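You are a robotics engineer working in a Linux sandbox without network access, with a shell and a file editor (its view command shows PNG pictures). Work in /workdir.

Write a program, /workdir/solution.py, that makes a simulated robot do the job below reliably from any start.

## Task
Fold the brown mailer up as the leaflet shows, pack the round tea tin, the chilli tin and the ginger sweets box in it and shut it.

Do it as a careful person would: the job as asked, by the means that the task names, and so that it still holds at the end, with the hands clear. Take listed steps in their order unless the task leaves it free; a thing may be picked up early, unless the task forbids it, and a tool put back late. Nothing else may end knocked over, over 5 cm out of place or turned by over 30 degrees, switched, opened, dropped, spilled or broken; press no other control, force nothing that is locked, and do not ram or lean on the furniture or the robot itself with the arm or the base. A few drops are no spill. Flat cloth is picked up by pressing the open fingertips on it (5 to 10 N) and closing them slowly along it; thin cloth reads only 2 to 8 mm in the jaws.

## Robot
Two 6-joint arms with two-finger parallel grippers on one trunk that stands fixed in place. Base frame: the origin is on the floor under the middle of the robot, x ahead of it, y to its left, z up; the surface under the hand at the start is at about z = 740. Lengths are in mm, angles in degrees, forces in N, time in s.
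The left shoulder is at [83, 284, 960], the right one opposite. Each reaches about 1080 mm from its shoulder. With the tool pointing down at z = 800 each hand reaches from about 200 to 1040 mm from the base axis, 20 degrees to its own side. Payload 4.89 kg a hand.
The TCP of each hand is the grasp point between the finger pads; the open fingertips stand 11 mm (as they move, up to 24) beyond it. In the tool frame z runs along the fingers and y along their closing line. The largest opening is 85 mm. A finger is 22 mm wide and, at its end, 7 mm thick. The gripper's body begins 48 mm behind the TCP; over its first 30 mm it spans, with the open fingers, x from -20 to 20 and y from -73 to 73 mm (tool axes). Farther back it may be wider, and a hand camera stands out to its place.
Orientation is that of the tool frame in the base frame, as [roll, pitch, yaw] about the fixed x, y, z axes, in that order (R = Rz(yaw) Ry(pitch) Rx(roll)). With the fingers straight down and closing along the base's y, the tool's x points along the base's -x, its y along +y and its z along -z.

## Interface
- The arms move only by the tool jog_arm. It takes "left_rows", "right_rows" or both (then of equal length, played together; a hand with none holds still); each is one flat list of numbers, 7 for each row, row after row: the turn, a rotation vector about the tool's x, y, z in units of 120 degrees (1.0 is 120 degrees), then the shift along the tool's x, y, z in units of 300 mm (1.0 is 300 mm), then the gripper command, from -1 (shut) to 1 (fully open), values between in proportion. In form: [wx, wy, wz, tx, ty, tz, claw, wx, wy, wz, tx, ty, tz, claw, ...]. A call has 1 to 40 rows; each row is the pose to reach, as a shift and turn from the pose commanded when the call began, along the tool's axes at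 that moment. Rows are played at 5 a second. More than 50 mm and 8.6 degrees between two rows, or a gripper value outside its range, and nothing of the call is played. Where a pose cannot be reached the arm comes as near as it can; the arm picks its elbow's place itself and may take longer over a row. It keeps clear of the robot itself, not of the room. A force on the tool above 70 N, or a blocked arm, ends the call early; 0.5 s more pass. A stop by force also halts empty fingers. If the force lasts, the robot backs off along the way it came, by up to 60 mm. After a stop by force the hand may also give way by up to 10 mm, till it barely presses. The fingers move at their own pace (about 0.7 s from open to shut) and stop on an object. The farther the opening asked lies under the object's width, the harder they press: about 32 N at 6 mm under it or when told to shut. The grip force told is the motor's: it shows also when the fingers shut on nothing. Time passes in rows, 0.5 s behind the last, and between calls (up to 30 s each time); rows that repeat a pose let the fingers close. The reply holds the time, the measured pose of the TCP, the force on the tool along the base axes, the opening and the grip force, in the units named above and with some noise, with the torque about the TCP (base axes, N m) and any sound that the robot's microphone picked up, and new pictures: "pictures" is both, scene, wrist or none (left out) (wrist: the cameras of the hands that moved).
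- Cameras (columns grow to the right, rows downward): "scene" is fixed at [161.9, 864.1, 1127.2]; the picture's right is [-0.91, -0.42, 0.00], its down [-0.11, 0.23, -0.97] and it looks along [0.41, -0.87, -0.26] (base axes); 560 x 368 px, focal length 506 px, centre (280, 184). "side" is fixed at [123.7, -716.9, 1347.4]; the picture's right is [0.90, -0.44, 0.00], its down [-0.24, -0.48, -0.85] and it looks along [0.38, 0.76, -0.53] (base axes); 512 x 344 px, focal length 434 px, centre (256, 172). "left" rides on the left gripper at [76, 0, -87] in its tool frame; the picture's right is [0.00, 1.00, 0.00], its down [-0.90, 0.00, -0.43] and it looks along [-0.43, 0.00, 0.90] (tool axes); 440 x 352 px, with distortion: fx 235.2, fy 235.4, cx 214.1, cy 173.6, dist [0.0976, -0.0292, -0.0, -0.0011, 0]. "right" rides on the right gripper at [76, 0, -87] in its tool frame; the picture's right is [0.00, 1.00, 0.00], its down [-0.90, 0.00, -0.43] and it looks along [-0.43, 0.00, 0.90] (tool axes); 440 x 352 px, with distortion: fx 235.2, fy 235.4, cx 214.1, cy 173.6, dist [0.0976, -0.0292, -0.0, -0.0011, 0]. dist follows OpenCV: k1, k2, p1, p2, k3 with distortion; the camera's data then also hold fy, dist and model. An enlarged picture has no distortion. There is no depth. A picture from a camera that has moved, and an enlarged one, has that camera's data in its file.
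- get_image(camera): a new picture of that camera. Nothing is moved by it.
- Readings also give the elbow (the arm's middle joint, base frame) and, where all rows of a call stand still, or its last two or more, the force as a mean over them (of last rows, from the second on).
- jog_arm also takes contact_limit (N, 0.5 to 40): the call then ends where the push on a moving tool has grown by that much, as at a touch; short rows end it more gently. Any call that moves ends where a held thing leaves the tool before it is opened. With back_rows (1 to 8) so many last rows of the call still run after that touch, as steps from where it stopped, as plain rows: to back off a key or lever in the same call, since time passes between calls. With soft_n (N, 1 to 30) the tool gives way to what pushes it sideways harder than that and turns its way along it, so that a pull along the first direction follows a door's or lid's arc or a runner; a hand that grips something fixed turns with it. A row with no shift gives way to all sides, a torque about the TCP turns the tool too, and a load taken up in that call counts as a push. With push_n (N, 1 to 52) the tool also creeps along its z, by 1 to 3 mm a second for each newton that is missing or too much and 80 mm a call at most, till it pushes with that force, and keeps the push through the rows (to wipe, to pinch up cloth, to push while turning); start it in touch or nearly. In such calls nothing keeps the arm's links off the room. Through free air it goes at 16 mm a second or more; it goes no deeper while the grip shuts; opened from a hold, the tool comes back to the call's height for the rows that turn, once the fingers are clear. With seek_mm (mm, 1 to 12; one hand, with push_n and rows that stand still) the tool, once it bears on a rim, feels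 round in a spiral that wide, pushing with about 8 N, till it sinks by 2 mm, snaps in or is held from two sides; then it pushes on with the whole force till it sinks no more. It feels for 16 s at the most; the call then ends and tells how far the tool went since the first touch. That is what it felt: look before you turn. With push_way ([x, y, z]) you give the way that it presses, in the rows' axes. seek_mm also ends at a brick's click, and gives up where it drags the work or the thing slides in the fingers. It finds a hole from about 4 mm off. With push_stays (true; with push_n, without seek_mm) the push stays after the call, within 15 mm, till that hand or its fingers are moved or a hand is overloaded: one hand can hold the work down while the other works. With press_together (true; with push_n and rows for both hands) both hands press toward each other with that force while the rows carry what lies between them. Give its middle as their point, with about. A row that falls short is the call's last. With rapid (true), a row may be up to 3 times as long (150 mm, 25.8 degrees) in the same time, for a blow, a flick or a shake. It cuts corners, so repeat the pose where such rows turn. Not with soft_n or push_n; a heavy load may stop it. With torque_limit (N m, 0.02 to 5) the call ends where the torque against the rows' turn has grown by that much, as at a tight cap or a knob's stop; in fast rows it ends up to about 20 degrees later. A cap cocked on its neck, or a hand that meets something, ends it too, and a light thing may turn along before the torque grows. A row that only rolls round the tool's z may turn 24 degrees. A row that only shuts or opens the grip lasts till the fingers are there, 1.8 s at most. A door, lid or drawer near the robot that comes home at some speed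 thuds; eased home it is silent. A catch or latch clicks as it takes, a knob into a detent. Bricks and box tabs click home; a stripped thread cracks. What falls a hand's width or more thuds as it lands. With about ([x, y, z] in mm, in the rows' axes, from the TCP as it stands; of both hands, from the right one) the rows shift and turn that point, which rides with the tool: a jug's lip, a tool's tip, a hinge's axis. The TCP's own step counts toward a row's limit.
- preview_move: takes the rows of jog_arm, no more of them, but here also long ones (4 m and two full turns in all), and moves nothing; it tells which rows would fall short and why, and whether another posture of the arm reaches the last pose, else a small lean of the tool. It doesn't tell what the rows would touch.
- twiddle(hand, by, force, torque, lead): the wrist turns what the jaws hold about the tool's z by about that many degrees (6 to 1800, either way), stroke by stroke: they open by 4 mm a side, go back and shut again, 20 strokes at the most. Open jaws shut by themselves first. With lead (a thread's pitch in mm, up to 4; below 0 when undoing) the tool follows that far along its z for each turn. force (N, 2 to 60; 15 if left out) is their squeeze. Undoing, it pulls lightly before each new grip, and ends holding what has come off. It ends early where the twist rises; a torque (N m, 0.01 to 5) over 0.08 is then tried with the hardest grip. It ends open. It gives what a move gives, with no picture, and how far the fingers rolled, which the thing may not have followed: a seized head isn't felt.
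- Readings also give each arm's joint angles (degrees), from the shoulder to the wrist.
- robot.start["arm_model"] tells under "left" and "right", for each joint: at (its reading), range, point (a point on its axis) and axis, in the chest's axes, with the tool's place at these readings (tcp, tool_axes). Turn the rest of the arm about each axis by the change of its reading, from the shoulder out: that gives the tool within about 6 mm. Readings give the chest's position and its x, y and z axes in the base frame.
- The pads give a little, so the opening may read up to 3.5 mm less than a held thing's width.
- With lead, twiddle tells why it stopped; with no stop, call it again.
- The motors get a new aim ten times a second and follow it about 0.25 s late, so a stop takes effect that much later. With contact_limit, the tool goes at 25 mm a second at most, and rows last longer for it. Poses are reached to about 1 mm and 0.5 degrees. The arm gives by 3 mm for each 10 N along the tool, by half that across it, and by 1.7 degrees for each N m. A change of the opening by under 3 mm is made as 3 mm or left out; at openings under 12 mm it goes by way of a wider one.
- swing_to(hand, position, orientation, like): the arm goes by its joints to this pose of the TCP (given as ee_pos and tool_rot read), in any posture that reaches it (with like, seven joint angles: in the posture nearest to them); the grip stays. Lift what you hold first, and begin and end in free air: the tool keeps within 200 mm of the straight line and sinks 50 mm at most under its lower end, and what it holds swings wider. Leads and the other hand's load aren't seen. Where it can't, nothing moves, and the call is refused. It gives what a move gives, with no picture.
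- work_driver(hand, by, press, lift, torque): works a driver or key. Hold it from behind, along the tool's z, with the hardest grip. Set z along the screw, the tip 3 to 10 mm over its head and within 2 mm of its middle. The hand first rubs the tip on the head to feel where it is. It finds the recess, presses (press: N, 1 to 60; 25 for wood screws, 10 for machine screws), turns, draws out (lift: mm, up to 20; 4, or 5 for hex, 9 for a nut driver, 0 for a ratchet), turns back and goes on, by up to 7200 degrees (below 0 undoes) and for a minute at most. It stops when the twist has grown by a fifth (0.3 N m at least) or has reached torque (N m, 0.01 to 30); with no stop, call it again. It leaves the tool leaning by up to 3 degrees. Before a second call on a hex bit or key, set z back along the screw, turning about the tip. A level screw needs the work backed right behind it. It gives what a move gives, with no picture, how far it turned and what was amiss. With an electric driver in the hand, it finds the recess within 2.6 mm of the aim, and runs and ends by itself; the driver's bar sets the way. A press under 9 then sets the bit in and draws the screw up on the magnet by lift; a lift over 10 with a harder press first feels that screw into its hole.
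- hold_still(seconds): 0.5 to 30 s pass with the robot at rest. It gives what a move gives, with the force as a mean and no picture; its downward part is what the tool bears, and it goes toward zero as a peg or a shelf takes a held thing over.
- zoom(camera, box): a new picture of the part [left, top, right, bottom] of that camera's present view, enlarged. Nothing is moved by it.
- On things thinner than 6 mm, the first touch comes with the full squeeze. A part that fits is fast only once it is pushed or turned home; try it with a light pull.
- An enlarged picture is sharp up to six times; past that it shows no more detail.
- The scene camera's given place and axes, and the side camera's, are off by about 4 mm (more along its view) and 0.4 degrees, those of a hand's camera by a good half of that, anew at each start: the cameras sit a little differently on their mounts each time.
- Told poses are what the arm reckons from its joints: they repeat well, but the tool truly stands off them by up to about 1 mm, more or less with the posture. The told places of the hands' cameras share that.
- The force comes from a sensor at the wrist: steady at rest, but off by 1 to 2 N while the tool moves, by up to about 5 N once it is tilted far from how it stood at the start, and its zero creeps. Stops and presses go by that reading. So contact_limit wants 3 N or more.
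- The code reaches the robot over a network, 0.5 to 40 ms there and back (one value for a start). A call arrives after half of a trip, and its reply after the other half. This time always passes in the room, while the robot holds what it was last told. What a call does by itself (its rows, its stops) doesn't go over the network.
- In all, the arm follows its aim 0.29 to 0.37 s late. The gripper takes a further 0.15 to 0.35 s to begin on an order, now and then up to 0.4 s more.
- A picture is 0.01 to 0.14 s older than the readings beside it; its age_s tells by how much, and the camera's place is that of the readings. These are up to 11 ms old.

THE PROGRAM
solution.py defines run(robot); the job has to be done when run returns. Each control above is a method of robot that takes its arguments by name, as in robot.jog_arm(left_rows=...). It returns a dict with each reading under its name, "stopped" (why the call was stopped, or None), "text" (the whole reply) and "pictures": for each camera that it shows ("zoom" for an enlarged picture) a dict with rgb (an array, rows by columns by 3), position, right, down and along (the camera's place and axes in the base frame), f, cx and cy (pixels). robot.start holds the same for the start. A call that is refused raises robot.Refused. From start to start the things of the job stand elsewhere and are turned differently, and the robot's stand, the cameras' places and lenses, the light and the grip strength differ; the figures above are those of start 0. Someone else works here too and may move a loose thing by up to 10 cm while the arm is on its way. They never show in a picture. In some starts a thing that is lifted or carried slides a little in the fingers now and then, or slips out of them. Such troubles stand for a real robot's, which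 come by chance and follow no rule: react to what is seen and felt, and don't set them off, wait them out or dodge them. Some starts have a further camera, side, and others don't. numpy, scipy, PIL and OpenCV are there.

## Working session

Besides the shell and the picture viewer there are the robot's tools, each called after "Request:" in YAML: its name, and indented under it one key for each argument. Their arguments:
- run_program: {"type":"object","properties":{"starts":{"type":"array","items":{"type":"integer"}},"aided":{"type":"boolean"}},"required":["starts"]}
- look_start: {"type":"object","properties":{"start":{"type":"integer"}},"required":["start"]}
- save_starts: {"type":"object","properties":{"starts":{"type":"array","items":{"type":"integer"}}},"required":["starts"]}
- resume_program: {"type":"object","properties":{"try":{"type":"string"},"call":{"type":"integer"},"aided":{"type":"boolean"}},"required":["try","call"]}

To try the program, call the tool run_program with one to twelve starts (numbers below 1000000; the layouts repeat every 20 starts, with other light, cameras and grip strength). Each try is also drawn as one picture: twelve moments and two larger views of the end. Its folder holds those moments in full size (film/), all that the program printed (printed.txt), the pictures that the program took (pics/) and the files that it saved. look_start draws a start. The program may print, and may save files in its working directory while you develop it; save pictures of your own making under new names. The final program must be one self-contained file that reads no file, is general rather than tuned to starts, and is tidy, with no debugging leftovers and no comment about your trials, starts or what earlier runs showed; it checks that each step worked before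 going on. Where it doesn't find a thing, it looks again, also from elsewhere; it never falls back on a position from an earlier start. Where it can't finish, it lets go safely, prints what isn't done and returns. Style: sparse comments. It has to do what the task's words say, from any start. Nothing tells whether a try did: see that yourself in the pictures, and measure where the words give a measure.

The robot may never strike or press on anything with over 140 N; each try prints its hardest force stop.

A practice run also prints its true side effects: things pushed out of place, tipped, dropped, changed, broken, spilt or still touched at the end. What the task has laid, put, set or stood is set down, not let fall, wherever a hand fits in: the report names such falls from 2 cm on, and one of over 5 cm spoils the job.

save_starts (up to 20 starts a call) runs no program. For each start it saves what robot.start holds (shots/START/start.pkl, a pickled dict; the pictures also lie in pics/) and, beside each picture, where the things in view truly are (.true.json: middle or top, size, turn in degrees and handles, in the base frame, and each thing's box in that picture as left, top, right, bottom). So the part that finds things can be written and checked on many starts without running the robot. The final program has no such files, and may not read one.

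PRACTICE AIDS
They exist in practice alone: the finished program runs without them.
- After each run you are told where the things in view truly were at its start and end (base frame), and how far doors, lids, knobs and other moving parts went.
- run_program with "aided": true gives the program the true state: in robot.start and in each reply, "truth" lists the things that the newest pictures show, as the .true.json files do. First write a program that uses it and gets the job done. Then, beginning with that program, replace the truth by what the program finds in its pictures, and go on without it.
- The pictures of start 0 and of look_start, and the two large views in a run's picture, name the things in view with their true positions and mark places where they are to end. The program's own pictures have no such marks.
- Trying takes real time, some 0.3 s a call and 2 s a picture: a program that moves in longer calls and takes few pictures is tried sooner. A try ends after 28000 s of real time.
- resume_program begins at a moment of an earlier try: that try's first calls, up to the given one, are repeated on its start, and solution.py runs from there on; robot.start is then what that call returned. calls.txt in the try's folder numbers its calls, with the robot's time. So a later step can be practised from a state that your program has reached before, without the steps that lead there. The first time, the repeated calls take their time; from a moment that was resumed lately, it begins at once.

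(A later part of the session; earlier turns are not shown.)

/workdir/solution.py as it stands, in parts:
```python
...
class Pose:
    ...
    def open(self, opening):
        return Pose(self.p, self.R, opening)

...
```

View /workdir/v/packed.png

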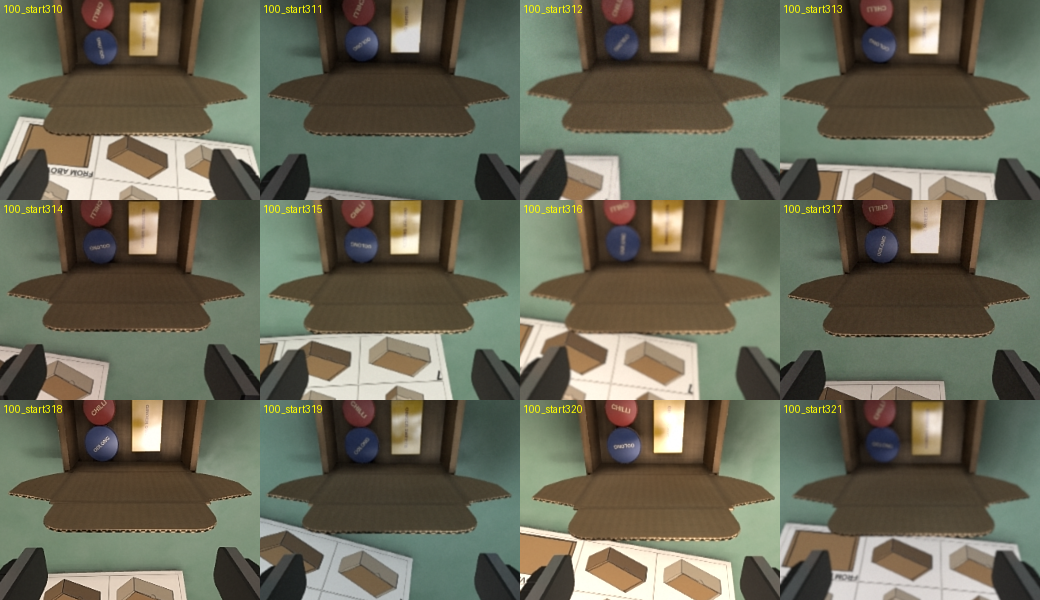

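Request:
run_program:
  starts: [200,322,323,324,325,326,327,328,329]

```text
start 200: the program ran to its end; ended at 814 s after 283 calls; force stops 0; side effects: none; picture: runs/101_start200/film.png
truly, at the start (base frame, mm): brown mailer middle [385.0, -141.0, 741.0], turned -62.0 degrees; round tea tin middle [375.0, 140.0, 751.0], turned -87.0 degrees; brown mailer inside top [388.0, -139.0, 743.0], turned -62.0 degrees; chilli tin middle [497.0, 220.0, 752.0], turned 73.0 degrees; ginger sweets box middle [599.0, 159.0, 750.0], turned -26.0 degrees; mailer leaflet middle [784.0, -208.0, 873.0], turned -99.0 degrees; brown mailer left lid wing middle [485.0, 24.0, 741.0], turned to 0.0 degrees (shut 90.0, open 0.0); brown mailer tuck flap middle [600.0, -27.0, 741.0], turned to -0.0 degrees (shut 90.0, open 0.0); brown mailer right lid wing middle [578.0, -150.0, 741.0], turned to 0.0 degrees (shut 90.0, open 0.0); brown mailer right back ear middle [509.0, -199.0, 741.0], turned to 0.0 degrees (shut 90.0, open 0.0); brown mailer lid middle [531.0, -64.0, 741.0], turned to -0.0 degrees (shut 90.0, open 0.0); brown mailer left back ear middle [406.0, -7.0, 741.0], turned to 0.0 degrees (shut 90.0, open 0.0); brown mailer right inner wall middle [471.0, -303.0, 741.0], turned to 0.0 degrees (shut 90.0, open 0.0); brown mailer right wall top middle [456.0, -275.0, 741.0], turned to 0.0 degrees (shut 90.0, open 0.0); brown mailer right outer wall middle [440.0, -246.0, 741.0], turned to -0.0 degrees (shut 90.0, open 0.0); brown mailer back wall middle [459.0, -102.0, 741.0], turned to -0.0 degrees (shut 90.0, open 0.0)
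truly, at the end (base frame, mm): brown mailer middle [483.0, -140.0, 741.0], turned -90.0 degrees; round tea tin middle [506.0, -179.0, 754.0], turned -83.0 degrees; brown mailer inside top [487.0, -140.0, 743.0], turned -90.0 degrees; chilli tin middle [459.0, -181.0, 755.0], turned 74.0 degrees; ginger sweets box middle [482.0, -116.0, 753.0], turned 0.0 degrees; brown mailer left wall top middle [484.0, -54.0, 801.0], turned to 86.5 degrees (shut 90.0, open 0.0); brown mailer right wall top middle [483.0, -225.0, 801.0], turned to 86.1 degrees (shut 90.0, open 0.0); brown mailer left outer wall middle [484.0, -51.0, 771.0], turned to 89.5 degrees (shut 90.0, open 0.0); brown mailer right outer wall middle [483.0, -228.0, 771.0], turned to 89.5 degrees (shut 90.0, open 0.0); brown mailer left lid wing middle [484.0, -64.0, 778.0], turned to 93.4 degrees (shut 90.0, open 0.0); brown mailer right lid wing middle [483.0, -216.0, 778.0], turned to 90.3 degrees (shut 90.0, open 0.0); brown mailer left front ear middle [453.0, -54.0, 770.0], turned to 89.5 degrees (shut 90.0, open 0.0); brown mailer left inner wall middle [484.0, -58.0, 772.0], turned to 92.8 degrees (shut 90.0, open 0.0); brown mailer right front ear middle [452.0, -224.0, 770.0], turned to 89.6 degrees (shut 90.0, open 0.0); brown mailer left back ear middle [513.0, -54.0, 769.0], turned to 89.5 degrees (shut 90.0, open 0.0); brown mailer right back ear middle [513.0, -225.0, 769.0], turned to 89.5 degrees (shut 90.0, open 0.0)
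truly, parts that move: brown mailer left lid wing turns from 90 (shut) to 0 (open) degrees: 0 at the start, 0 to 157.6 on the way, 93.4 at the end; brown mailer tuck flap turns from 90 (shut) to 0 (open) degrees: -0 at the start, -0.3 to 108.9 on the way, 89.6 at the end; brown mailer right lid wing turns from 90 (shut) to 0 (open) degrees: 0 at the start, 0 to 151.9 on the way, 90.3 at the end; brown mailer right back ear turns from 90 (shut) to 0 (open) degrees: 0 at the start, -8.1 to 148.7 on the way, 89.5 at the end; brown mailer lid turns from 90 (shut) to 0 (open) degrees: -0 at the start, -3 to 90 on the way, 90 at the end; brown mailer left back ear turns from 90 (shut) to 0 (open) degrees: 0 at the start, -19.7 to 149.6 on the way, 89.5 at the end; brown mailer right inner wall turns from 90 (shut) to 0 (open) degrees: 0 at the start, -0.1 to 108.5 on the way, 93.2 at the end; brown mailer right wall top turns from 90 (shut) to 0 (open) degrees: 0 at the start, 0 to 98.4 on the way, 86.1 at the end
The mailer is folded, packed and shut.

start 322: the program ran to its end; ended at 777 s after 263 calls; force stops 0; side effects: none; picture: runs/101_start322/film.png
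truly, at the start (base frame, mm): brown mailer middle [420.0, -97.0, 741.0], turned -105.0 degrees; round tea tin middle [421.0, 197.0, 751.0], turned -92.0 degrees; brown mailer inside top [424.0, -98.0, 743.0], turned -105.0 degrees; chilli tin middle [491.0, 265.0, 752.0], turned 1.0 degrees; ginger sweets box middle [639.0, 160.0, 750.0], turned -112.0 degrees; brown mailer lid middle [580.0, -139.0, 741.0], turned to -0.0 degrees (shut 90.0, open 0.0); brown mailer back wall middle [501.0, -118.0, 741.0], turned to -0.0 degrees (shut 90.0, open 0.0); brown mailer right lid wing middle [556.0, -235.0, 741.0], turned to 0.0 degrees (shut 90.0, open 0.0); brown mailer right back ear middle [472.0, -223.0, 741.0], turned to 0.0 degrees (shut 90.0, open 0.0); brown mailer left lid wing middle [605.0, -44.0, 741.0], turned to 0.0 degrees (shut 90.0, open 0.0); brown mailer tuck flap middle [656.0, -159.0, 741.0], turned to -0.0 degrees (shut 90.0, open 0.0); brown mailer left back ear middle [527.0, -13.0, 741.0], turned to 0.0 degrees (shut 90.0, open 0.0); brown mailer right outer wall middle [390.0, -212.0, 741.0], turned to -0.0 degrees (shut 90.0, open 0.0); brown mailer left outer wall middle [449.0, 17.0, 741.0], turned to -0.0 degrees (shut 90.0, open 0.0); brown mailer right wall top middle [382.0, -243.0, 741.0], turned to 0.0 degrees (shut 90.0, open 0.0); brown mailer left wall top middle [458.0, 49.0, 741.0], turned to 0.0 degrees (shut 90.0, open 0.0)
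truly, at the end (base frame, mm): brown mailer middle [483.0, -140.0, 741.0], turned -90.0 degrees; round tea tin middle [504.0, -181.0, 754.0], turned -94.0 degrees; brown mailer inside top [487.0, -140.0, 743.0], turned -90.0 degrees; chilli tin middle [458.0, -183.0, 755.0], turned 2.0 degrees; ginger sweets box middle [482.0, -118.0, 753.0], turned 179.0 degrees; brown mailer right wall top middle [483.0, -226.0, 801.0], turned to 87.5 degrees (shut 90.0, open 0.0); brown mailer left wall top middle [484.0, -55.0, 801.0], turned to 86.8 degrees (shut 90.0, open 0.0); brown mailer right outer wall middle [483.0, -229.0, 771.0], turned to 89.5 degrees (shut 90.0, open 0.0); brown mailer left outer wall middle [484.0, -52.0, 771.0], turned to 89.5 degrees (shut 90.0, open 0.0); brown mailer right lid wing middle [483.0, -216.0, 778.0], turned to 93.5 degrees (shut 90.0, open 0.0); brown mailer left front ear middle [453.0, -55.0, 770.0], turned to 89.5 degrees (shut 90.0, open 0.0); brown mailer left lid wing middle [484.0, -65.0, 778.0], turned to 93.4 degrees (shut 90.0, open 0.0); brown mailer right front ear middle [452.0, -225.0, 770.0], turned to 89.5 degrees (shut 90.0, open 0.0); brown mailer right inner wall middle [483.0, -222.0, 772.0], turned to 91.8 degrees (shut 90.0, open 0.0); brown mailer left inner wall middle [484.0, -59.0, 772.0], turned to 92.5 degrees (shut 90.0, open 0.0); brown mailer right back ear middle [512.0, -226.0, 769.0], turned to 89.5 degrees (shut 90.0, open 0.0)
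truly, parts that move: brown mailer lid turns from 90 (shut) to 0 (open) degrees: -0 at the start, -1.5 to 89.8 on the way, 89.8 at the end; brown mailer back wall turns from 90 (shut) to 0 (open) degrees: -0 at the start, -0.1 to 144.3 on the way, 91.2 at the end; brown mailer right lid wing turns from 90 (shut) to 0 (open) degrees: 0 at the start, 0 to 158.1 on the way, 93.5 at the end; brown mailer right back ear turns from 90 (shut) to 0 (open) degrees: 0 at the start, -7.3 to 147.8 on the way, 89.5 at the end; brown mailer left lid wing turns from 90 (shut) to 0 (open) degrees: 0 at the start, 0 to 157.7 on the way, 93.4 at the end; brown mailer tuck flap turns from 90 (shut) to 0 (open) degrees: -0 at the start, -0.9 to 104.4 on the way, 89.8 at the end; brown mailer left back ear turns from 90 (shut) to 0 (open) degrees: 0 at the start, -18.5 to 149.5 on the way, 89.5 at the end; brown mailer right outer wall turns from 90 (shut) to 0 (open) degrees: -0 at the start, -0.1 to 90.4 on the way, 89.5 at the end
The mailer is folded, packed and shut.

start 323: the program ran to its end; ended at 804 s after 277 calls; force stops 0; side effects: none; picture: runs/101_start323/film.png
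truly, at the start (base frame, mm): brown mailer middle [439.0, -174.0, 741.0], turned -116.0 degrees; round tea tin middle [442.0, 84.0, 751.0], turned -79.0 degrees; brown mailer inside top [443.0, -176.0, 743.0], turned -116.0 degrees; chilli tin middle [564.0, 176.0, 752.0], turned -100.0 degrees; ginger sweets box middle [602.0, 87.0, 750.0], turned 100.0 degrees; brown mailer back wall middle [515.0, -211.0, 741.0], turned to -0.0 degrees (shut 90.0, open 0.0); brown mailer lid middle [588.0, -246.0, 741.0], turned to -0.0 degrees (shut 90.0, open 0.0); brown mailer right lid wing middle [546.0, -335.0, 741.0], turned to 0.0 degrees (shut 90.0, open 0.0); brown mailer left lid wing middle [632.0, -157.0, 741.0], turned to 0.0 degrees (shut 90.0, open 0.0); brown mailer right back ear middle [466.0, -308.0, 741.0], turned to 0.0 degrees (shut 90.0, open 0.0); brown mailer left back ear middle [560.0, -112.0, 741.0], turned to 0.0 degrees (shut 90.0, open 0.0); brown mailer tuck flap middle [659.0, -280.0, 741.0], turned to -0.0 degrees (shut 90.0, open 0.0); brown mailer right outer wall middle [388.0, -281.0, 741.0], turned to -0.0 degrees (shut 90.0, open 0.0); brown mailer left outer wall middle [490.0, -68.0, 741.0], turned to -0.0 degrees (shut 90.0, open 0.0); brown mailer right wall top middle [374.0, -310.0, 741.0], turned to 0.0 degrees (shut 90.0, open 0.0); brown mailer left wall top middle [505.0, -38.0, 741.0], turned to 0.0 degrees (shut 90.0, open 0.0)
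truly, at the end (base frame, mm): brown mailer middle [481.0, -139.0, 741.0], turned -90.0 degrees; round tea tin middle [502.0, -179.0, 754.0], turned -80.0 degrees; brown mailer inside top [485.0, -139.0, 743.0], turned -90.0 degrees; chilli tin middle [455.0, -180.0, 755.0], turned -100.0 degrees; ginger sweets box middle [480.0, -116.0, 753.0], turned 180.0 degrees; brown mailer left wall top middle [481.0, -54.0, 801.0], turned to 86.4 degrees (shut 90.0, open 0.0); brown mailer right wall top middle [481.0, -224.0, 801.0], turned to 86.0 degrees (shut 90.0, open 0.0); brown mailer left outer wall middle [481.0, -50.0, 771.0], turned to 89.5 degrees (shut 90.0, open 0.0); brown mailer right outer wall middle [481.0, -227.0, 771.0], turned to 89.5 degrees (shut 90.0, open 0.0); brown mailer left front ear middle [451.0, -54.0, 770.0], turned to 89.5 degrees (shut 90.0, open 0.0); brown mailer left lid wing middle [482.0, -64.0, 778.0], turned to 95.0 degrees (shut 90.0, open 0.0); brown mailer left inner wall middle [481.0, -58.0, 772.0], turned to 92.9 degrees (shut 90.0, open 0.0); brown mailer right lid wing middle [481.0, -214.0, 778.0], turned to 93.9 degrees (shut 90.0, open 0.0); brown mailer right front ear middle [450.0, -224.0, 770.0], turned to 89.5 degrees (shut 90.0, open 0.0); brown mailer right inner wall middle [481.0, -220.0, 772.0], turned to 93.3 degrees (shut 90.0, open 0.0); brown mailer left back ear middle [511.0, -54.0, 769.0], turned to 89.5 degrees (shut 90.0, open 0.0)
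truly, parts that move: brown mailer back wall turns from 90 (shut) to 0 (open) degrees: -0 at the start, -0.1 to 144.7 on the way, 91.1 at the end; brown mailer lid turns from 90 (shut) to 0 (open) degrees: -0 at the start, -1.8 to 90.2 on the way, 90.2 at the end; brown mailer right lid wing turns from 90 (shut) to 0 (open) degrees: 0 at the start, 0 to 158.7 on the way, 93.9 at the end; brown mailer left lid wing turns from 90 (shut) to 0 (open) degrees: 0 at the start, 0 to 160.8 on the way, 95 at the end; brown mailer right back ear turns from 90 (shut) to 0 (open) degrees: 0 at the start, -8 to 149.7 on the way, 89.7 at the end; brown mailer left back ear turns from 90 (shut) to 0 (open) degrees: 0 at the start, -19.4 to 151.2 on the way, 89.5 at the end; brown mailer tuck flap turns from 90 (shut) to 0 (open) degrees: -0 at the start, -0 to 112.6 on the way, 89.4 at the end; brown mailer right outer wall turns from 90 (shut) to 0 (open) degrees: -0 at the start, -0.2 to 90.4 on the way, 89.5 at the end
The mailer is folded, packed and shut.

start 324: the program ran to its end; ended at 812 s after 277 calls; force stops 0; side effects: none; picture: runs/101_start324/film.png
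truly, at the start (base frame, mm): brown mailer middle [317.0, -120.0, 741.0], turned -84.0 degrees; round tea tin middle [361.0, 188.0, 751.0], turned -100.0 degrees; brown mailer inside top [321.0, -119.0, 743.0], turned -84.0 degrees; chilli tin middle [456.0, 214.0, 752.0], turned 76.0 degrees; ginger sweets box middle [530.0, 113.0, 750.0], turned 87.0 degrees; mailer leaflet middle [750.0, -154.0, 873.0], turned -97.0 degrees; brown mailer right lid wing middle [492.0, -202.0, 741.0], turned to 0.0 degrees (shut 90.0, open 0.0); brown mailer tuck flap middle [560.0, -96.0, 741.0], turned to -0.0 degrees (shut 90.0, open 0.0); brown mailer lid middle [482.0, -104.0, 741.0], turned to -0.0 degrees (shut 90.0, open 0.0); brown mailer right back ear middle [410.0, -220.0, 741.0], turned to 0.0 degrees (shut 90.0, open 0.0); brown mailer back wall middle [401.0, -111.0, 741.0], turned to -0.0 degrees (shut 90.0, open 0.0); brown mailer left lid wing middle [473.0, -5.0, 741.0], turned to 0.0 degrees (shut 90.0, open 0.0); brown mailer right outer wall middle [329.0, -237.0, 741.0], turned to -0.0 degrees (shut 90.0, open 0.0); brown mailer right wall top middle [332.0, -270.0, 741.0], turned to 0.0 degrees (shut 90.0, open 0.0); brown mailer right inner wall middle [335.0, -302.0, 741.0], turned to 0.0 degrees (shut 90.0, open 0.0); brown mailer left back ear middle [389.0, -4.0, 741.0], turned to 0.0 degrees (shut 90.0, open 0.0)
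truly, at the end (base frame, mm): brown mailer middle [472.0, -139.0, 741.0], turned -90.0 degrees; round tea tin middle [495.0, -179.0, 754.0], turned -97.0 degrees; brown mailer inside top [476.0, -139.0, 743.0], turned -90.0 degrees; chilli tin middle [450.0, -180.0, 755.0], turned 81.0 degrees; ginger sweets box middle [472.0, -117.0, 753.0], turned 0.0 degrees; brown mailer left wall top middle [472.0, -53.0, 801.0], turned to 87.4 degrees (shut 90.0, open 0.0); brown mailer right wall top middle [472.0, -224.0, 801.0], turned to 88.4 degrees (shut 90.0, open 0.0); brown mailer left outer wall middle [472.0, -50.0, 771.0], turned to 89.5 degrees (shut 90.0, open 0.0); brown mailer right outer wall middle [472.0, -227.0, 771.0], turned to 89.5 degrees (shut 90.0, open 0.0); brown mailer left lid wing middle [472.0, -63.0, 778.0], turned to 94.4 degrees (shut 90.0, open 0.0); brown mailer right lid wing middle [472.0, -214.0, 778.0], turned to 93.3 degrees (shut 90.0, open 0.0); brown mailer left front ear middle [441.0, -54.0, 770.0], turned to 89.5 degrees (shut 90.0, open 0.0); brown mailer left inner wall middle [472.0, -57.0, 772.0], turned to 91.9 degrees (shut 90.0, open 0.0); brown mailer right front ear middle [441.0, -224.0, 770.0], turned to 89.6 degrees (shut 90.0, open 0.0); brown mailer right inner wall middle [472.0, -220.0, 772.0], turned to 90.9 degrees (shut 90.0, open 0.0); brown mailer left back ear middle [502.0, -54.0, 769.0], turned to 89.5 degrees (shut 90.0, open 0.0)
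truly, parts that move: brown mailer right lid wing turns from 90 (shut) to 0 (open) degrees: 0 at the start, 0 to 157 on the way, 93.3 at the end; brown mailer tuck flap turns from 90 (shut) to 0 (open) degrees: -0 at the start, -0.2 to 124.1 on the way, 90 at the end; brown mailer lid turns from 90 (shut) to 0 (open) degrees: -0 at the start, -2 to 89.6 on the way, 89.6 at the end; brown mailer right back ear turns from 90 (shut) to 0 (open) degrees: 0 at the start, -9.4 to 148.8 on the way, 90 at the end; brown mailer back wall turns from 90 (shut) to 0 (open) degrees: -0 at the start, -0.1 to 145.6 on the way, 91.1 at the end; brown mailer left lid wing turns from 90 (shut) to 0 (open) degrees: 0 at the start, 0 to 158.4 on the way, 94.4 at the end; brown mailer right outer wall turns from 90 (shut) to 0 (open) degrees: -0 at the start, -0.1 to 90.4 on the way, 89.5 at the end; brown mailer right wall top turns from 90 (shut) to 0 (open) degrees: 0 at the start, 0 to 98.8 on the way, 88.4 at the end
The mailer is folded, packed and shut.

start 325: the program ran to its end; ended at 803 s after 284 calls; force stops 0; side effects: none; picture: runs/101_start325/film.png
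truly, at the start (base frame, mm): brown mailer middle [312.0, -111.0, 741.0], turned -99.0 degrees; round tea tin middle [367.0, 157.0, 751.0], turned -146.0 degrees; brown mailer inside top [316.0, -111.0, 743.0], turned -99.0 degrees; chilli tin middle [442.0, 271.0, 752.0], turned -152.0 degrees; ginger sweets box middle [536.0, 215.0, 750.0], turned -32.0 degrees; mailer leaflet middle [767.0, -115.0, 873.0], turned -91.0 degrees; brown mailer tuck flap middle [553.0, -150.0, 741.0], turned to -0.0 degrees (shut 90.0, open 0.0); brown mailer right lid wing middle [460.0, -235.0, 741.0], turned to 0.0 degrees (shut 90.0, open 0.0); brown mailer lid middle [476.0, -137.0, 741.0], turned to -0.0 degrees (shut 90.0, open 0.0); brown mailer left lid wing middle [492.0, -40.0, 741.0], turned to 0.0 degrees (shut 90.0, open 0.0); feed hopper middle [510.0, 680.0, 762.0], turned 90.0 degrees; brown mailer right back ear middle [376.0, -231.0, 741.0], turned to 0.0 degrees (shut 90.0, open 0.0); brown mailer back wall middle [395.0, -124.0, 741.0], turned to -0.0 degrees (shut 90.0, open 0.0)
truly, at the end (base frame, mm): brown mailer middle [482.0, -139.0, 741.0], turned -90.0 degrees; brown mailer inside top [486.0, -139.0, 743.0], turned -90.0 degrees; chilli tin middle [457.0, -182.0, 755.0], turned -153.0 degrees; ginger sweets box middle [482.0, -118.0, 753.0], turned 0.0 degrees; brown mailer left wall top middle [482.0, -54.0, 801.0], turned to 89.5 degrees (shut 90.0, open 0.0); brown mailer right wall top middle [482.0, -225.0, 801.0], turned to 87.5 degrees (shut 90.0, open 0.0); brown mailer left outer wall middle [482.0, -51.0, 771.0], turned to 89.5 degrees (shut 90.0, open 0.0); brown mailer right outer wall middle [482.0, -228.0, 771.0], turned to 89.5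 degrees (shut 90.0, open 0.0); brown mailer left front ear middle [451.0, -54.0, 770.0], turned to 89.5 degrees (shut 90.0, open 0.0); brown mailer left lid wing middle [482.0, -64.0, 778.0], turned to 94.6 degrees (shut 90.0, open 0.0); brown mailer right lid wing middle [482.0, -215.0, 778.0], turned to 93.3 degrees (shut 90.0, open 0.0); brown mailer left inner wall middle [482.0, -58.0, 772.0], turned to 89.8 degrees (shut 90.0, open 0.0); brown mailer right front ear middle [451.0, -225.0, 770.0], turned to 89.5 degrees (shut 90.0, open 0.0); brown mailer right inner wall middle [482.0, -221.0, 772.0], turned to 91.8 degrees (shut 90.0, open 0.0); brown mailer left back ear middle [512.0, -54.0, 769.0], turned to 89.5 degrees (shut 90.0, open 0.0); brown mailer right back ear middle [511.0, -225.0, 769.0], turned to 89.5 degrees (shut 90.0, open 0.0)
truly, parts that move: brown mailer tuck flap turns from 90 (shut) to 0 (open) degrees: -0 at the start, -0.2 to 109.6 on the way, 89.4 at the end; brown mailer right lid wing turns from 90 (shut) to 0 (open) degrees: 0 at the start, 0 to 157.9 on the way, 93.3 at the end; brown mailer lid turns from 90 (shut) to 0 (open) degrees: -0 at the start, -1.5 to 90.2 on the way, 90.2 at the end; brown mailer left lid wing turns from 90 (shut) to 0 (open) degrees: 0 at the start, 0 to 159.4 on the way, 94.6 at the end; brown mailer right back ear turns from 90 (shut) to 0 (open) degrees: 0 at the start, -8.3 to 147.8 on the way, 89.5 at the end; brown mailer back wall turns from 90 (shut) to 0 (open) degrees: -0 at the start, -0 to 144.8 on the way, 91.1 at the end; brown mailer left inner wall turns from 90 (shut) to 0 (open) degrees: 0 at the start, 0 to 109.8 on the way, 89.8 at the end; brown mailer left wall top turns from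 90 (shut) to 0 (open) degrees: 0 at the start, -1 to 97.9 on the way, 89.5 at the end
The mailer is folded, packed and shut.

start 326: the program ran to its end; ended at 771 s after 250 calls; force stops 0; side effects: none; picture: runs/101_start326/film.png
truly, at the start (base frame, mm): brown mailer middle [445.0, -132.0, 741.0], turned -83.0 degrees; round tea tin middle [396.0, 175.0, 751.0], turned -105.0 degrees; brown mailer inside top [448.0, -131.0, 743.0], turned -83.0 degrees; chilli tin middle [515.0, 177.0, 752.0], turned 173.0 degrees; ginger sweets box middle [673.0, 88.0, 750.0], turned -119.0 degrees; brown mailer right lid wing middle [621.0, -209.0, 741.0], turned to 0.0 degrees (shut 90.0, open 0.0); brown mailer right back ear middle [539.0, -230.0, 741.0], turned to 0.0 degrees (shut 90.0, open 0.0); brown mailer right inner wall middle [467.0, -313.0, 741.0], turned to 0.0 degrees (shut 90.0, open 0.0); brown mailer right wall top middle [463.0, -281.0, 741.0], turned to 0.0 degrees (shut 90.0, open 0.0); brown mailer right outer wall middle [459.0, -249.0, 741.0], turned to -0.0 degrees (shut 90.0, open 0.0); mailer leaflet middle [865.0, -141.0, 873.0], turned -85.0 degrees; brown mailer lid middle [609.0, -112.0, 741.0], turned to -0.0 degrees (shut 90.0, open 0.0); brown mailer tuck flap middle [686.0, -102.0, 741.0], turned to -0.0 degrees (shut 90.0, open 0.0); brown mailer back wall middle [528.0, -121.0, 741.0], turned to -0.0 degrees (shut 90.0, open 0.0); brown mailer right front ear middle [376.0, -249.0, 741.0], turned to -0.0 degrees (shut 90.0, open 0.0); tea towel middle [544.0, -579.0, 760.0], its own corners [[547.0, -574.0, 741.0], [464.0, -477.0, 744.0], [607.0, -537.0, 741.0], [531.0, -739.0, 741.0]], 27% lying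 open
truly, at the end (base frame, mm): brown mailer middle [483.0, -140.0, 741.0], turned -90.0 degrees; round tea tin middle [504.0, -179.0, 754.0], turned -104.0 degrees; brown mailer inside top [487.0, -140.0, 743.0], turned -90.0 degrees; chilli tin middle [458.0, -181.0, 755.0], turned 170.0 degrees; ginger sweets box middle [481.0, -117.0, 753.0], turned 180.0 degrees; brown mailer right wall top middle [482.0, -225.0, 801.0], turned to 87.6 degrees (shut 90.0, open 0.0); brown mailer left wall top middle [483.0, -55.0, 801.0], turned to 87.1 degrees (shut 90.0, open 0.0); brown mailer right outer wall middle [482.0, -229.0, 771.0], turned to 89.5 degrees (shut 90.0, open 0.0); brown mailer left outer wall middle [483.0, -51.0, 771.0], turned to 89.5 degrees (shut 90.0, open 0.0); brown mailer right lid wing middle [483.0, -216.0, 779.0], turned to 93.0 degrees (shut 90.0, open 0.0); brown mailer left lid wing middle [483.0, -64.0, 779.0], turned to 93.9 degrees (shut 90.0, open 0.0); brown mailer right front ear middle [452.0, -225.0, 770.0], turned to 89.6 degrees (shut 90.0, open 0.0); brown mailer left front ear middle [452.0, -55.0, 770.0], turned to 89.5 degrees (shut 90.0, open 0.0); brown mailer right inner wall middle [482.0, -221.0, 772.0], turned to 91.7 degrees (shut 90.0, open 0.0); brown mailer left inner wall middle [483.0, -59.0, 772.0], turned to 92.2 degrees (shut 90.0, open 0.0); brown mailer right back ear middle [512.0, -225.0, 769.0], turned to 89.5 degrees (shut 90.0, open 0.0)
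truly, parts that move: brown mailer right lid wing turns from 90 (shut) to 0 (open) degrees: 0 at the start, 0 to 157.1 on the way, 93 at the end; brown mailer right back ear turns from 90 (shut) to 0 (open) degrees: 0 at the start, -8.2 to 150.2 on the way, 89.5 at the end; brown mailer right inner wall turns from 90 (shut) to 0 (open) degrees: 0 at the start, 0 to 108.9 on the way, 91.7 at the end; brown mailer right wall top turns from 90 (shut) to 0 (open) degrees: 0 at the start, 0 to 98.6 on the way, 87.6 at the end; brown mailer right outer wall turns from 90 (shut) to 0 (open) degrees: -0 at the start, -0.1 to 90.4 on the way, 89.5 at the end; brown mailer lid turns from 90 (shut) to 0 (open) degrees: -0 at the start, -1.5 to 89.3 on the way, 89.3 at the end; brown mailer tuck flap turns from 90 (shut) to 0 (open) degrees: -0 at the start, -0 to 108.8 on the way, 90.3 at the end; brown mailer back wall turns from 90 (shut) to 0 (open) degrees: -0 at the start, -0.1 to 144.8 on the way, 91.1 at the end
The mailer is folded, packed and shut.

start 327: the program ran to its end; ended at 795 s after 272 calls; force stops 0; side effects: none; picture: runs/101_start327/film.png
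truly, at the start (base frame, mm): brown mailer middle [452.0, -156.0, 741.0], turned -106.0 degrees; round tea tin middle [415.0, 90.0, 751.0], turned 94.0 degrees; brown mailer inside top [456.0, -157.0, 743.0], turned -106.0 degrees; chilli tin middle [509.0, 202.0, 752.0], turned -108.0 degrees; ginger sweets box middle [595.0, 95.0, 750.0], turned -68.0 degrees; brown mailer tuck flap middle [686.0, -222.0, 741.0], turned to -0.0 degrees (shut 90.0, open 0.0); brown mailer right lid wing middle [585.0, -296.0, 741.0], turned to 0.0 degrees (shut 90.0, open 0.0); brown mailer lid middle [611.0, -201.0, 741.0], turned to -0.0 degrees (shut 90.0, open 0.0); mailer leaflet middle [873.0, -189.0, 873.0], turned -88.0 degrees; brown mailer back wall middle [532.0, -179.0, 741.0], turned to -0.0 degrees (shut 90.0, open 0.0); brown mailer right back ear middle [501.0, -283.0, 741.0], turned to 0.0 degrees (shut 90.0, open 0.0); brown mailer left lid wing middle [638.0, -106.0, 741.0], turned to 0.0 degrees (shut 90.0, open 0.0); brown mailer left inner wall middle [502.0, 20.0, 741.0], turned to 0.0 degrees (shut 90.0, open 0.0); brown mailer left wall top middle [493.0, -11.0, 741.0], turned to 0.0 degrees (shut 90.0, open 0.0); brown mailer left back ear middle [560.0, -74.0, 741.0], turned to 0.0 degrees (shut 90.0, open 0.0); brown mailer right outer wall middle [420.0, -270.0, 741.0], turned to -0.0 degrees (shut 90.0, open 0.0)
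truly, at the end (base frame, mm): brown mailer middle [482.0, -140.0, 741.0], turned -90.0 degrees; round tea tin middle [503.0, -179.0, 754.0], turned 99.0 degrees; brown mailer inside top [486.0, -140.0, 743.0], turned -90.0 degrees; chilli tin middle [455.0, -180.0, 755.0], turned -110.0 degrees; ginger sweets box middle [480.0, -116.0, 753.0], turned 0.0 degrees; brown mailer left wall top middle [482.0, -54.0, 801.0], turned to 86.9 degrees (shut 90.0, open 0.0); brown mailer right wall top middle [481.0, -225.0, 801.0], turned to 86.4 degrees (shut 90.0, open 0.0); brown mailer left outer wall middle [482.0, -51.0, 771.0], turned to 89.5 degrees (shut 90.0, open 0.0); brown mailer right outer wall middle [481.0, -228.0, 771.0], turned to 89.5 degrees (shut 90.0, open 0.0); brown mailer left lid wing middle [482.0, -64.0, 778.0], turned to 94.7 degrees (shut 90.0, open 0.0); brown mailer left front ear middle [451.0, -54.0, 770.0], turned to 89.5 degrees (shut 90.0, open 0.0); brown mailer right lid wing middle [481.0, -215.0, 778.0], turned to 94.5 degrees (shut 90.0, open 0.0); brown mailer left inner wall middle [482.0, -58.0, 772.0], turned to 92.4 degrees (shut 90.0, open 0.0); brown mailer right front ear middle [450.0, -225.0, 770.0], turned to 89.5 degrees (shut 90.0, open 0.0); brown mailer right inner wall middle [481.0, -221.0, 772.0], turned to 92.9 degrees (shut 90.0, open 0.0); brown mailer left back ear middle [512.0, -55.0, 769.0], turned to 89.5 degrees (shut 90.0, open 0.0)
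truly, parts that move: brown mailer tuck flap turns from 90 (shut) to 0 (open) degrees: -0 at the start, -0.2 to 110 on the way, 90 at the end; brown mailer right lid wing turns from 90 (shut) to 0 (open) degrees: 0 at the start, 0 to 158.9 on the way, 94.5 at the end; brown mailer lid turns from 90 (shut) to 0 (open) degrees: -0 at the start, -1.8 to 89.6 on the way, 89.6 at the end; brown mailer back wall turns from 90 (shut) to 0 (open) degrees: -0 at the start, -0.1 to 145.4 on the way, 91.1 at the end; brown mailer right back ear turns from 90 (shut) to 0 (open) degrees: 0 at the start, -9.2 to 151 on the way, 89.5 at the end; brown mailer left lid wing turns from 90 (shut) to 0 (open) degrees: 0 at the start, 0 to 160.5 on the way, 94.7 at the end; brown mailer left inner wall turns from 90 (shut) to 0 (open) degrees: 0 at the start, 0 to 110.1 on the way, 92.4 at the end; brown mailer left wall top turns from 90 (shut) to 0 (open) degrees: 0 at the start, -0.9 to 99.3 on the way, 86.9 at the end
The mailer is folded, packed and shut.

start 328: the program ran to its end; ended at 838 s after 303 calls; force stops 0; side effects: none; picture: runs/101_start328/film.png
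truly, at the start (base frame, mm): brown mailer middle [316.0, -231.0, 741.0], turned -103.0 degrees; round tea tin middle [334.0, 36.0, 751.0], turned -126.0 degrees; brown mailer inside top [320.0, -232.0, 743.0], turned -103.0 degrees; chilli tin middle [407.0, 133.0, 752.0], turned 17.0 degrees; ginger sweets box middle [527.0, -31.0, 750.0], turned 49.0 degrees; brown mailer right lid wing middle [455.0, -365.0, 741.0], turned to 0.0 degrees (shut 90.0, open 0.0); brown mailer tuck flap middle [553.0, -287.0, 741.0], turned to -0.0 degrees (shut 90.0, open 0.0); tea towel middle [444.0, -679.0, 760.0], its own corners [[447.0, -674.0, 741.0], [365.0, -577.0, 744.0], [507.0, -637.0, 741.0], [431.0, -838.0, 741.0]], 27% lying open; mailer leaflet middle [753.0, -210.0, 873.0], turned -94.0 degrees; brown mailer lid middle [477.0, -269.0, 741.0], turned to -0.0 degrees (shut 90.0, open 0.0); brown mailer left lid wing middle [500.0, -173.0, 741.0], turned to 0.0 degrees (shut 90.0, open 0.0); brown mailer left inner wall middle [358.0, -52.0, 741.0], turned to 0.0 degrees (shut 90.0, open 0.0); brown mailer left back ear middle [421.0, -144.0, 741.0], turned to 0.0 degrees (shut 90.0, open 0.0); brown mailer right back ear middle [371.0, -355.0, 741.0], turned to 0.0 degrees (shut 90.0, open 0.0); brown mailer left wall top middle [350.0, -84.0, 741.0], turned to 0.0 degrees (shut 90.0, open 0.0); brown mailer left outer wall middle [343.0, -116.0, 741.0], turned to -0.0 degrees (shut 90.0, open 0.0)
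truly, at the end (base frame, mm): brown mailer middle [473.0, -139.0, 741.0], turned -90.0 degrees; round tea tin middle [495.0, -179.0, 754.0], turned -127.0 degrees; brown mailer inside top [477.0, -139.0, 743.0], turned -90.0 degrees; chilli tin middle [448.0, -180.0, 755.0], turned 17.0 degrees; ginger sweets box middle [472.0, -116.0, 753.0], turned 0.0 degrees; brown mailer left wall top middle [474.0, -54.0, 801.0], turned to 85.0 degrees (shut 90.0, open 0.0); brown mailer right wall top middle [473.0, -224.0, 801.0], turned to 88.2 degrees (shut 90.0, open 0.0); brown mailer left outer wall middle [474.0, -50.0, 771.0], turned to 89.5 degrees (shut 90.0, open 0.0); brown mailer right outer wall middle [472.0, -227.0, 771.0], turned to 89.5 degrees (shut 90.0, open 0.0); brown mailer right lid wing middle [473.0, -216.0, 778.0], turned to 89.7 degrees (shut 90.0, open 0.0); brown mailer left lid wing middle [474.0, -63.0, 778.0], turned to 93.3 degrees (shut 90.0, open 0.0); brown mailer left front ear middle [443.0, -54.0, 770.0], turned to 89.5 degrees (shut 90.0, open 0.0); brown mailer left inner wall middle [474.0, -58.0, 772.0], turned to 94.2 degrees (shut 90.0, open 0.0); brown mailer right front ear middle [442.0, -224.0, 770.0], turned to 89.5 degrees (shut 90.0, open 0.0); brown mailer right inner wall middle [473.0, -220.0, 772.0], turned to 91.1 degrees (shut 90.0, open 0.0); brown mailer left back ear middle [503.0, -54.0, 769.0], turned to 89.5 degrees (shut 90.0, open 0.0)
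truly, parts that move: brown mailer right lid wing turns from 90 (shut) to 0 (open) degrees: 0 at the start, 0 to 151 on the way, 89.7 at the end; brown mailer tuck flap turns from 90 (shut) to 0 (open) degrees: -0 at the start, -0.3 to 109.8 on the way, 89.8 at the end; brown mailer lid turns from 90 (shut) to 0 (open) degrees: -0 at the start, -2.8 to 89.8 on the way, 89.8 at the end; brown mailer left lid wing turns from 90 (shut) to 0 (open) degrees: 0 at the start, 0 to 157.2 on the way, 93.3 at the end; brown mailer left inner wall turns from 90 (shut) to 0 (open) degrees: 0 at the start, 0 to 109.6 on the way, 94.2 at the end; brown mailer left back ear turns from 90 (shut) to 0 (open) degrees: 0 at the start, -21.3 to 152.9 on the way, 89.5 at the end; brown mailer right back ear turns from 90 (shut) to 0 (open) degrees: 0 at the start, -8.9 to 150.9 on the way, 90 at the end; brown mailer left wall top turns from 90 (shut) to 0 (open) degrees: 0 at the start, -0.8 to 99.3 on the way, 85 at the end
The mailer is folded, packed and shut.

start 329: the program ran to its end; ended at 837 s after 301 calls; force stops 0; side effects: none; picture: runs/101_start329/film.png
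truly, at the start (base frame, mm): brown mailer middle [324.0, -206.0, 741.0], turned -78.0 degrees; round tea tin middle [362.0, 62.0, 751.0], turned -90.0 degrees; brown mailer inside top [327.0, -205.0, 743.0], turned -78.0 degrees; chilli tin middle [416.0, 199.0, 752.0], turned -84.0 degrees; ginger sweets box middle [482.0, 82.0, 750.0], turned 7.0 degrees; mailer leaflet middle [755.0, -182.0, 873.0], turned -86.0 degrees; brown mailer right lid wing middle [506.0, -269.0, 741.0], turned to 0.0 degrees (shut 90.0, open 0.0); brown mailer tuck flap middle [562.0, -157.0, 741.0], turned to -0.0 degrees (shut 90.0, open 0.0); brown mailer lid middle [486.0, -173.0, 741.0], turned to -0.0 degrees (shut 90.0, open 0.0); brown mailer right back ear middle [426.0, -296.0, 741.0], turned to 0.0 degrees (shut 90.0, open 0.0); brown mailer back wall middle [406.0, -189.0, 741.0], turned to -0.0 degrees (shut 90.0, open 0.0); brown mailer left lid wing middle [466.0, -76.0, 741.0], turned to 0.0 degrees (shut 90.0, open 0.0); brown mailer right wall top middle [354.0, -354.0, 741.0], turned to 0.0 degrees (shut 90.0, open 0.0); brown mailer right inner wall middle [360.0, -385.0, 741.0], turned to 0.0 degrees (shut 90.0, open 0.0); brown mailer right outer wall middle [347.0, -322.0, 741.0], turned to -0.0 degrees (shut 90.0, open 0.0); brown mailer left back ear middle [382.0, -83.0, 741.0], turned to 0.0 degrees (shut 90.0, open 0.0)
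truly, at the end (base frame, mm): brown mailer middle [473.0, -139.0, 741.0], turned -90.0 degrees; round tea tin middle [496.0, -179.0, 754.0], turned -90.0 degrees; brown mailer inside top [477.0, -139.0, 743.0], turned -90.0 degrees; chilli tin middle [448.0, -180.0, 755.0], turned -81.0 degrees; ginger sweets box middle [474.0, -116.0, 753.0], turned 0.0 degrees; brown mailer left wall top middle [473.0, -54.0, 801.0], turned to 89.2 degrees (shut 90.0, open 0.0); brown mailer right wall top middle [472.0, -224.0, 801.0], turned to 88.2 degrees (shut 90.0, open 0.0); brown mailer left outer wall middle [473.0, -51.0, 771.0], turned to 89.5 degrees (shut 90.0, open 0.0); brown mailer right outer wall middle [472.0, -228.0, 771.0], turned to 89.5 degrees (shut 90.0, open 0.0); brown mailer left lid wing middle [474.0, -63.0, 778.0], turned to 92.3 degrees (shut 90.0, open 0.0); brown mailer left front ear middle [443.0, -54.0, 770.0], turned to 89.5 degrees (shut 90.0, open 0.0); brown mailer left inner wall middle [473.0, -58.0, 772.0], turned to 90.1 degrees (shut 90.0, open 0.0); brown mailer right lid wing middle [473.0, -215.0, 778.0], turned to 92.8 degrees (shut 90.0, open 0.0); brown mailer right front ear middle [442.0, -224.0, 770.0], turned to 89.6 degrees (shut 90.0, open 0.0); brown mailer right inner wall middle [472.0, -220.0, 772.0], turned to 91.1 degrees (shut 90.0, open 0.0); brown mailer left back ear middle [503.0, -54.0, 769.0], turned to 89.5 degrees (shut 90.0, open 0.0)
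truly, parts that move: brown mailer right lid wing turns from 90 (shut) to 0 (open) degrees: 0 at the start, 0 to 156.8 on the way, 92.8 at the end; brown mailer tuck flap turns from 90 (shut) to 0 (open) degrees: -0 at the start, -0.3 to 105.5 on the way, 89.7 at the end; brown mailer lid turns from 90 (shut) to 0 (open) degrees: -0 at the start, -1.8 to 89.9 on the way, 89.9 at the end; brown mailer right back ear turns from 90 (shut) to 0 (open) degrees: 0 at the start, -9.1 to 147 on the way, 90 at the end; brown mailer back wall turns from 90 (shut) to 0 (open) degrees: -0 at the start, -0 to 145.4 on the way, 91.1 at the end; brown mailer left lid wing turns from 90 (shut) to 0 (open) degrees: 0 at the start, 0 to 156.5 on the way, 92.3 at the end; brown mailer right wall top turns from 90 (shut) to 0 (open) degrees: 0 at the start, 0 to 98.7 on the way, 88.2 at the end; brown mailer right inner wall turns from 90 (shut) to 0 (open) degrees: 0 at the start, 0 to 108.6 on the way, 91.1 at the end
The mailer is folded, packed and shut.
```

```bash
cd /workdir && cmp solution.py runs/101_start329/solution.py && cmp solution.py runs/100_start310/solution.py && echo same && grep -nE "open\(['\"]|truth|pickle|print\(" solution.py; cat runs/10[01]_*/printed.txt | sort | uniq -c; python3 - <<'EOF'
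import glob
from PIL import Image, ImageDraw
ds=sorted(glob.glob('runs/101_*')); W,H=220,176
m=Image.new('RGB',(W*6,H*3))
for i,d in enumerate(ds):
    for j,f in enumerate((sorted(glob.glob(d+'/pics/*_left.png'))[-2], sorted(glob.glob(d+'/pics/*_right.png'))[-1])):
        im=Image.open(f).convert('RGB').crop((90,0,350,208)).resize((W,H)); ImageDraw.Draw(im).text((3,3),d.split('_')[1],fill=(255,255,0)); m.paste(im,((i%3*2+j)*W,i//3*H))
m.save('v/packed2.png')
EOF
```

```text
same
1250:        print('The mailer is folded, packed and shut.')
1252:        print(f'Stopped: {trouble}. Not done:', ', '.join(step.__name__.replace('_', ' ') for step in steps))
     21 The mailer is folded, packed and shut.
```

View /workdir/v/packed2.png

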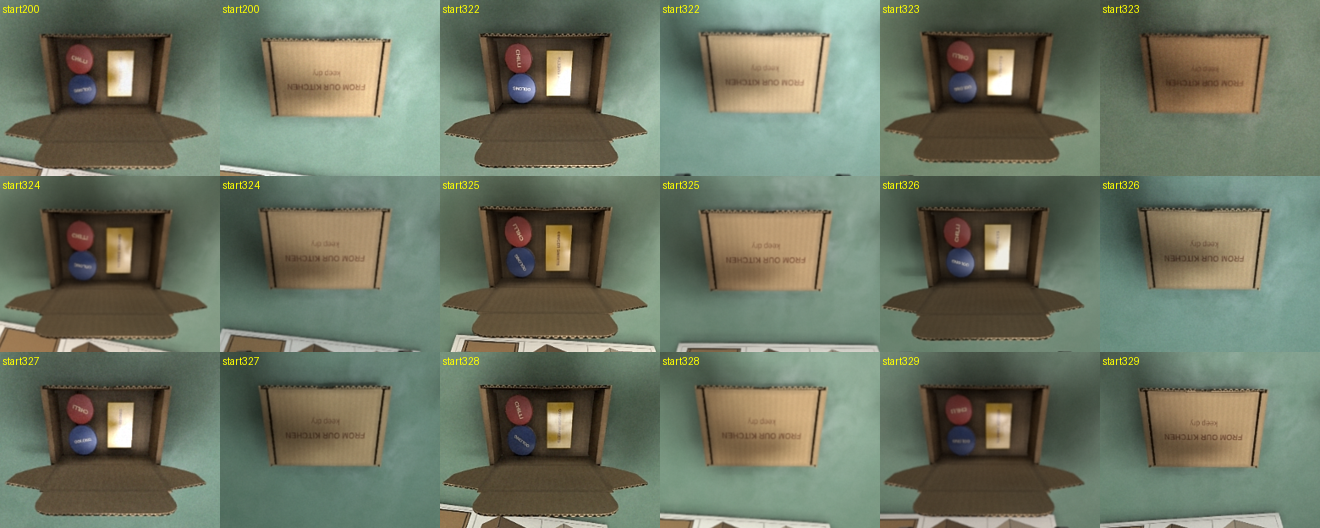

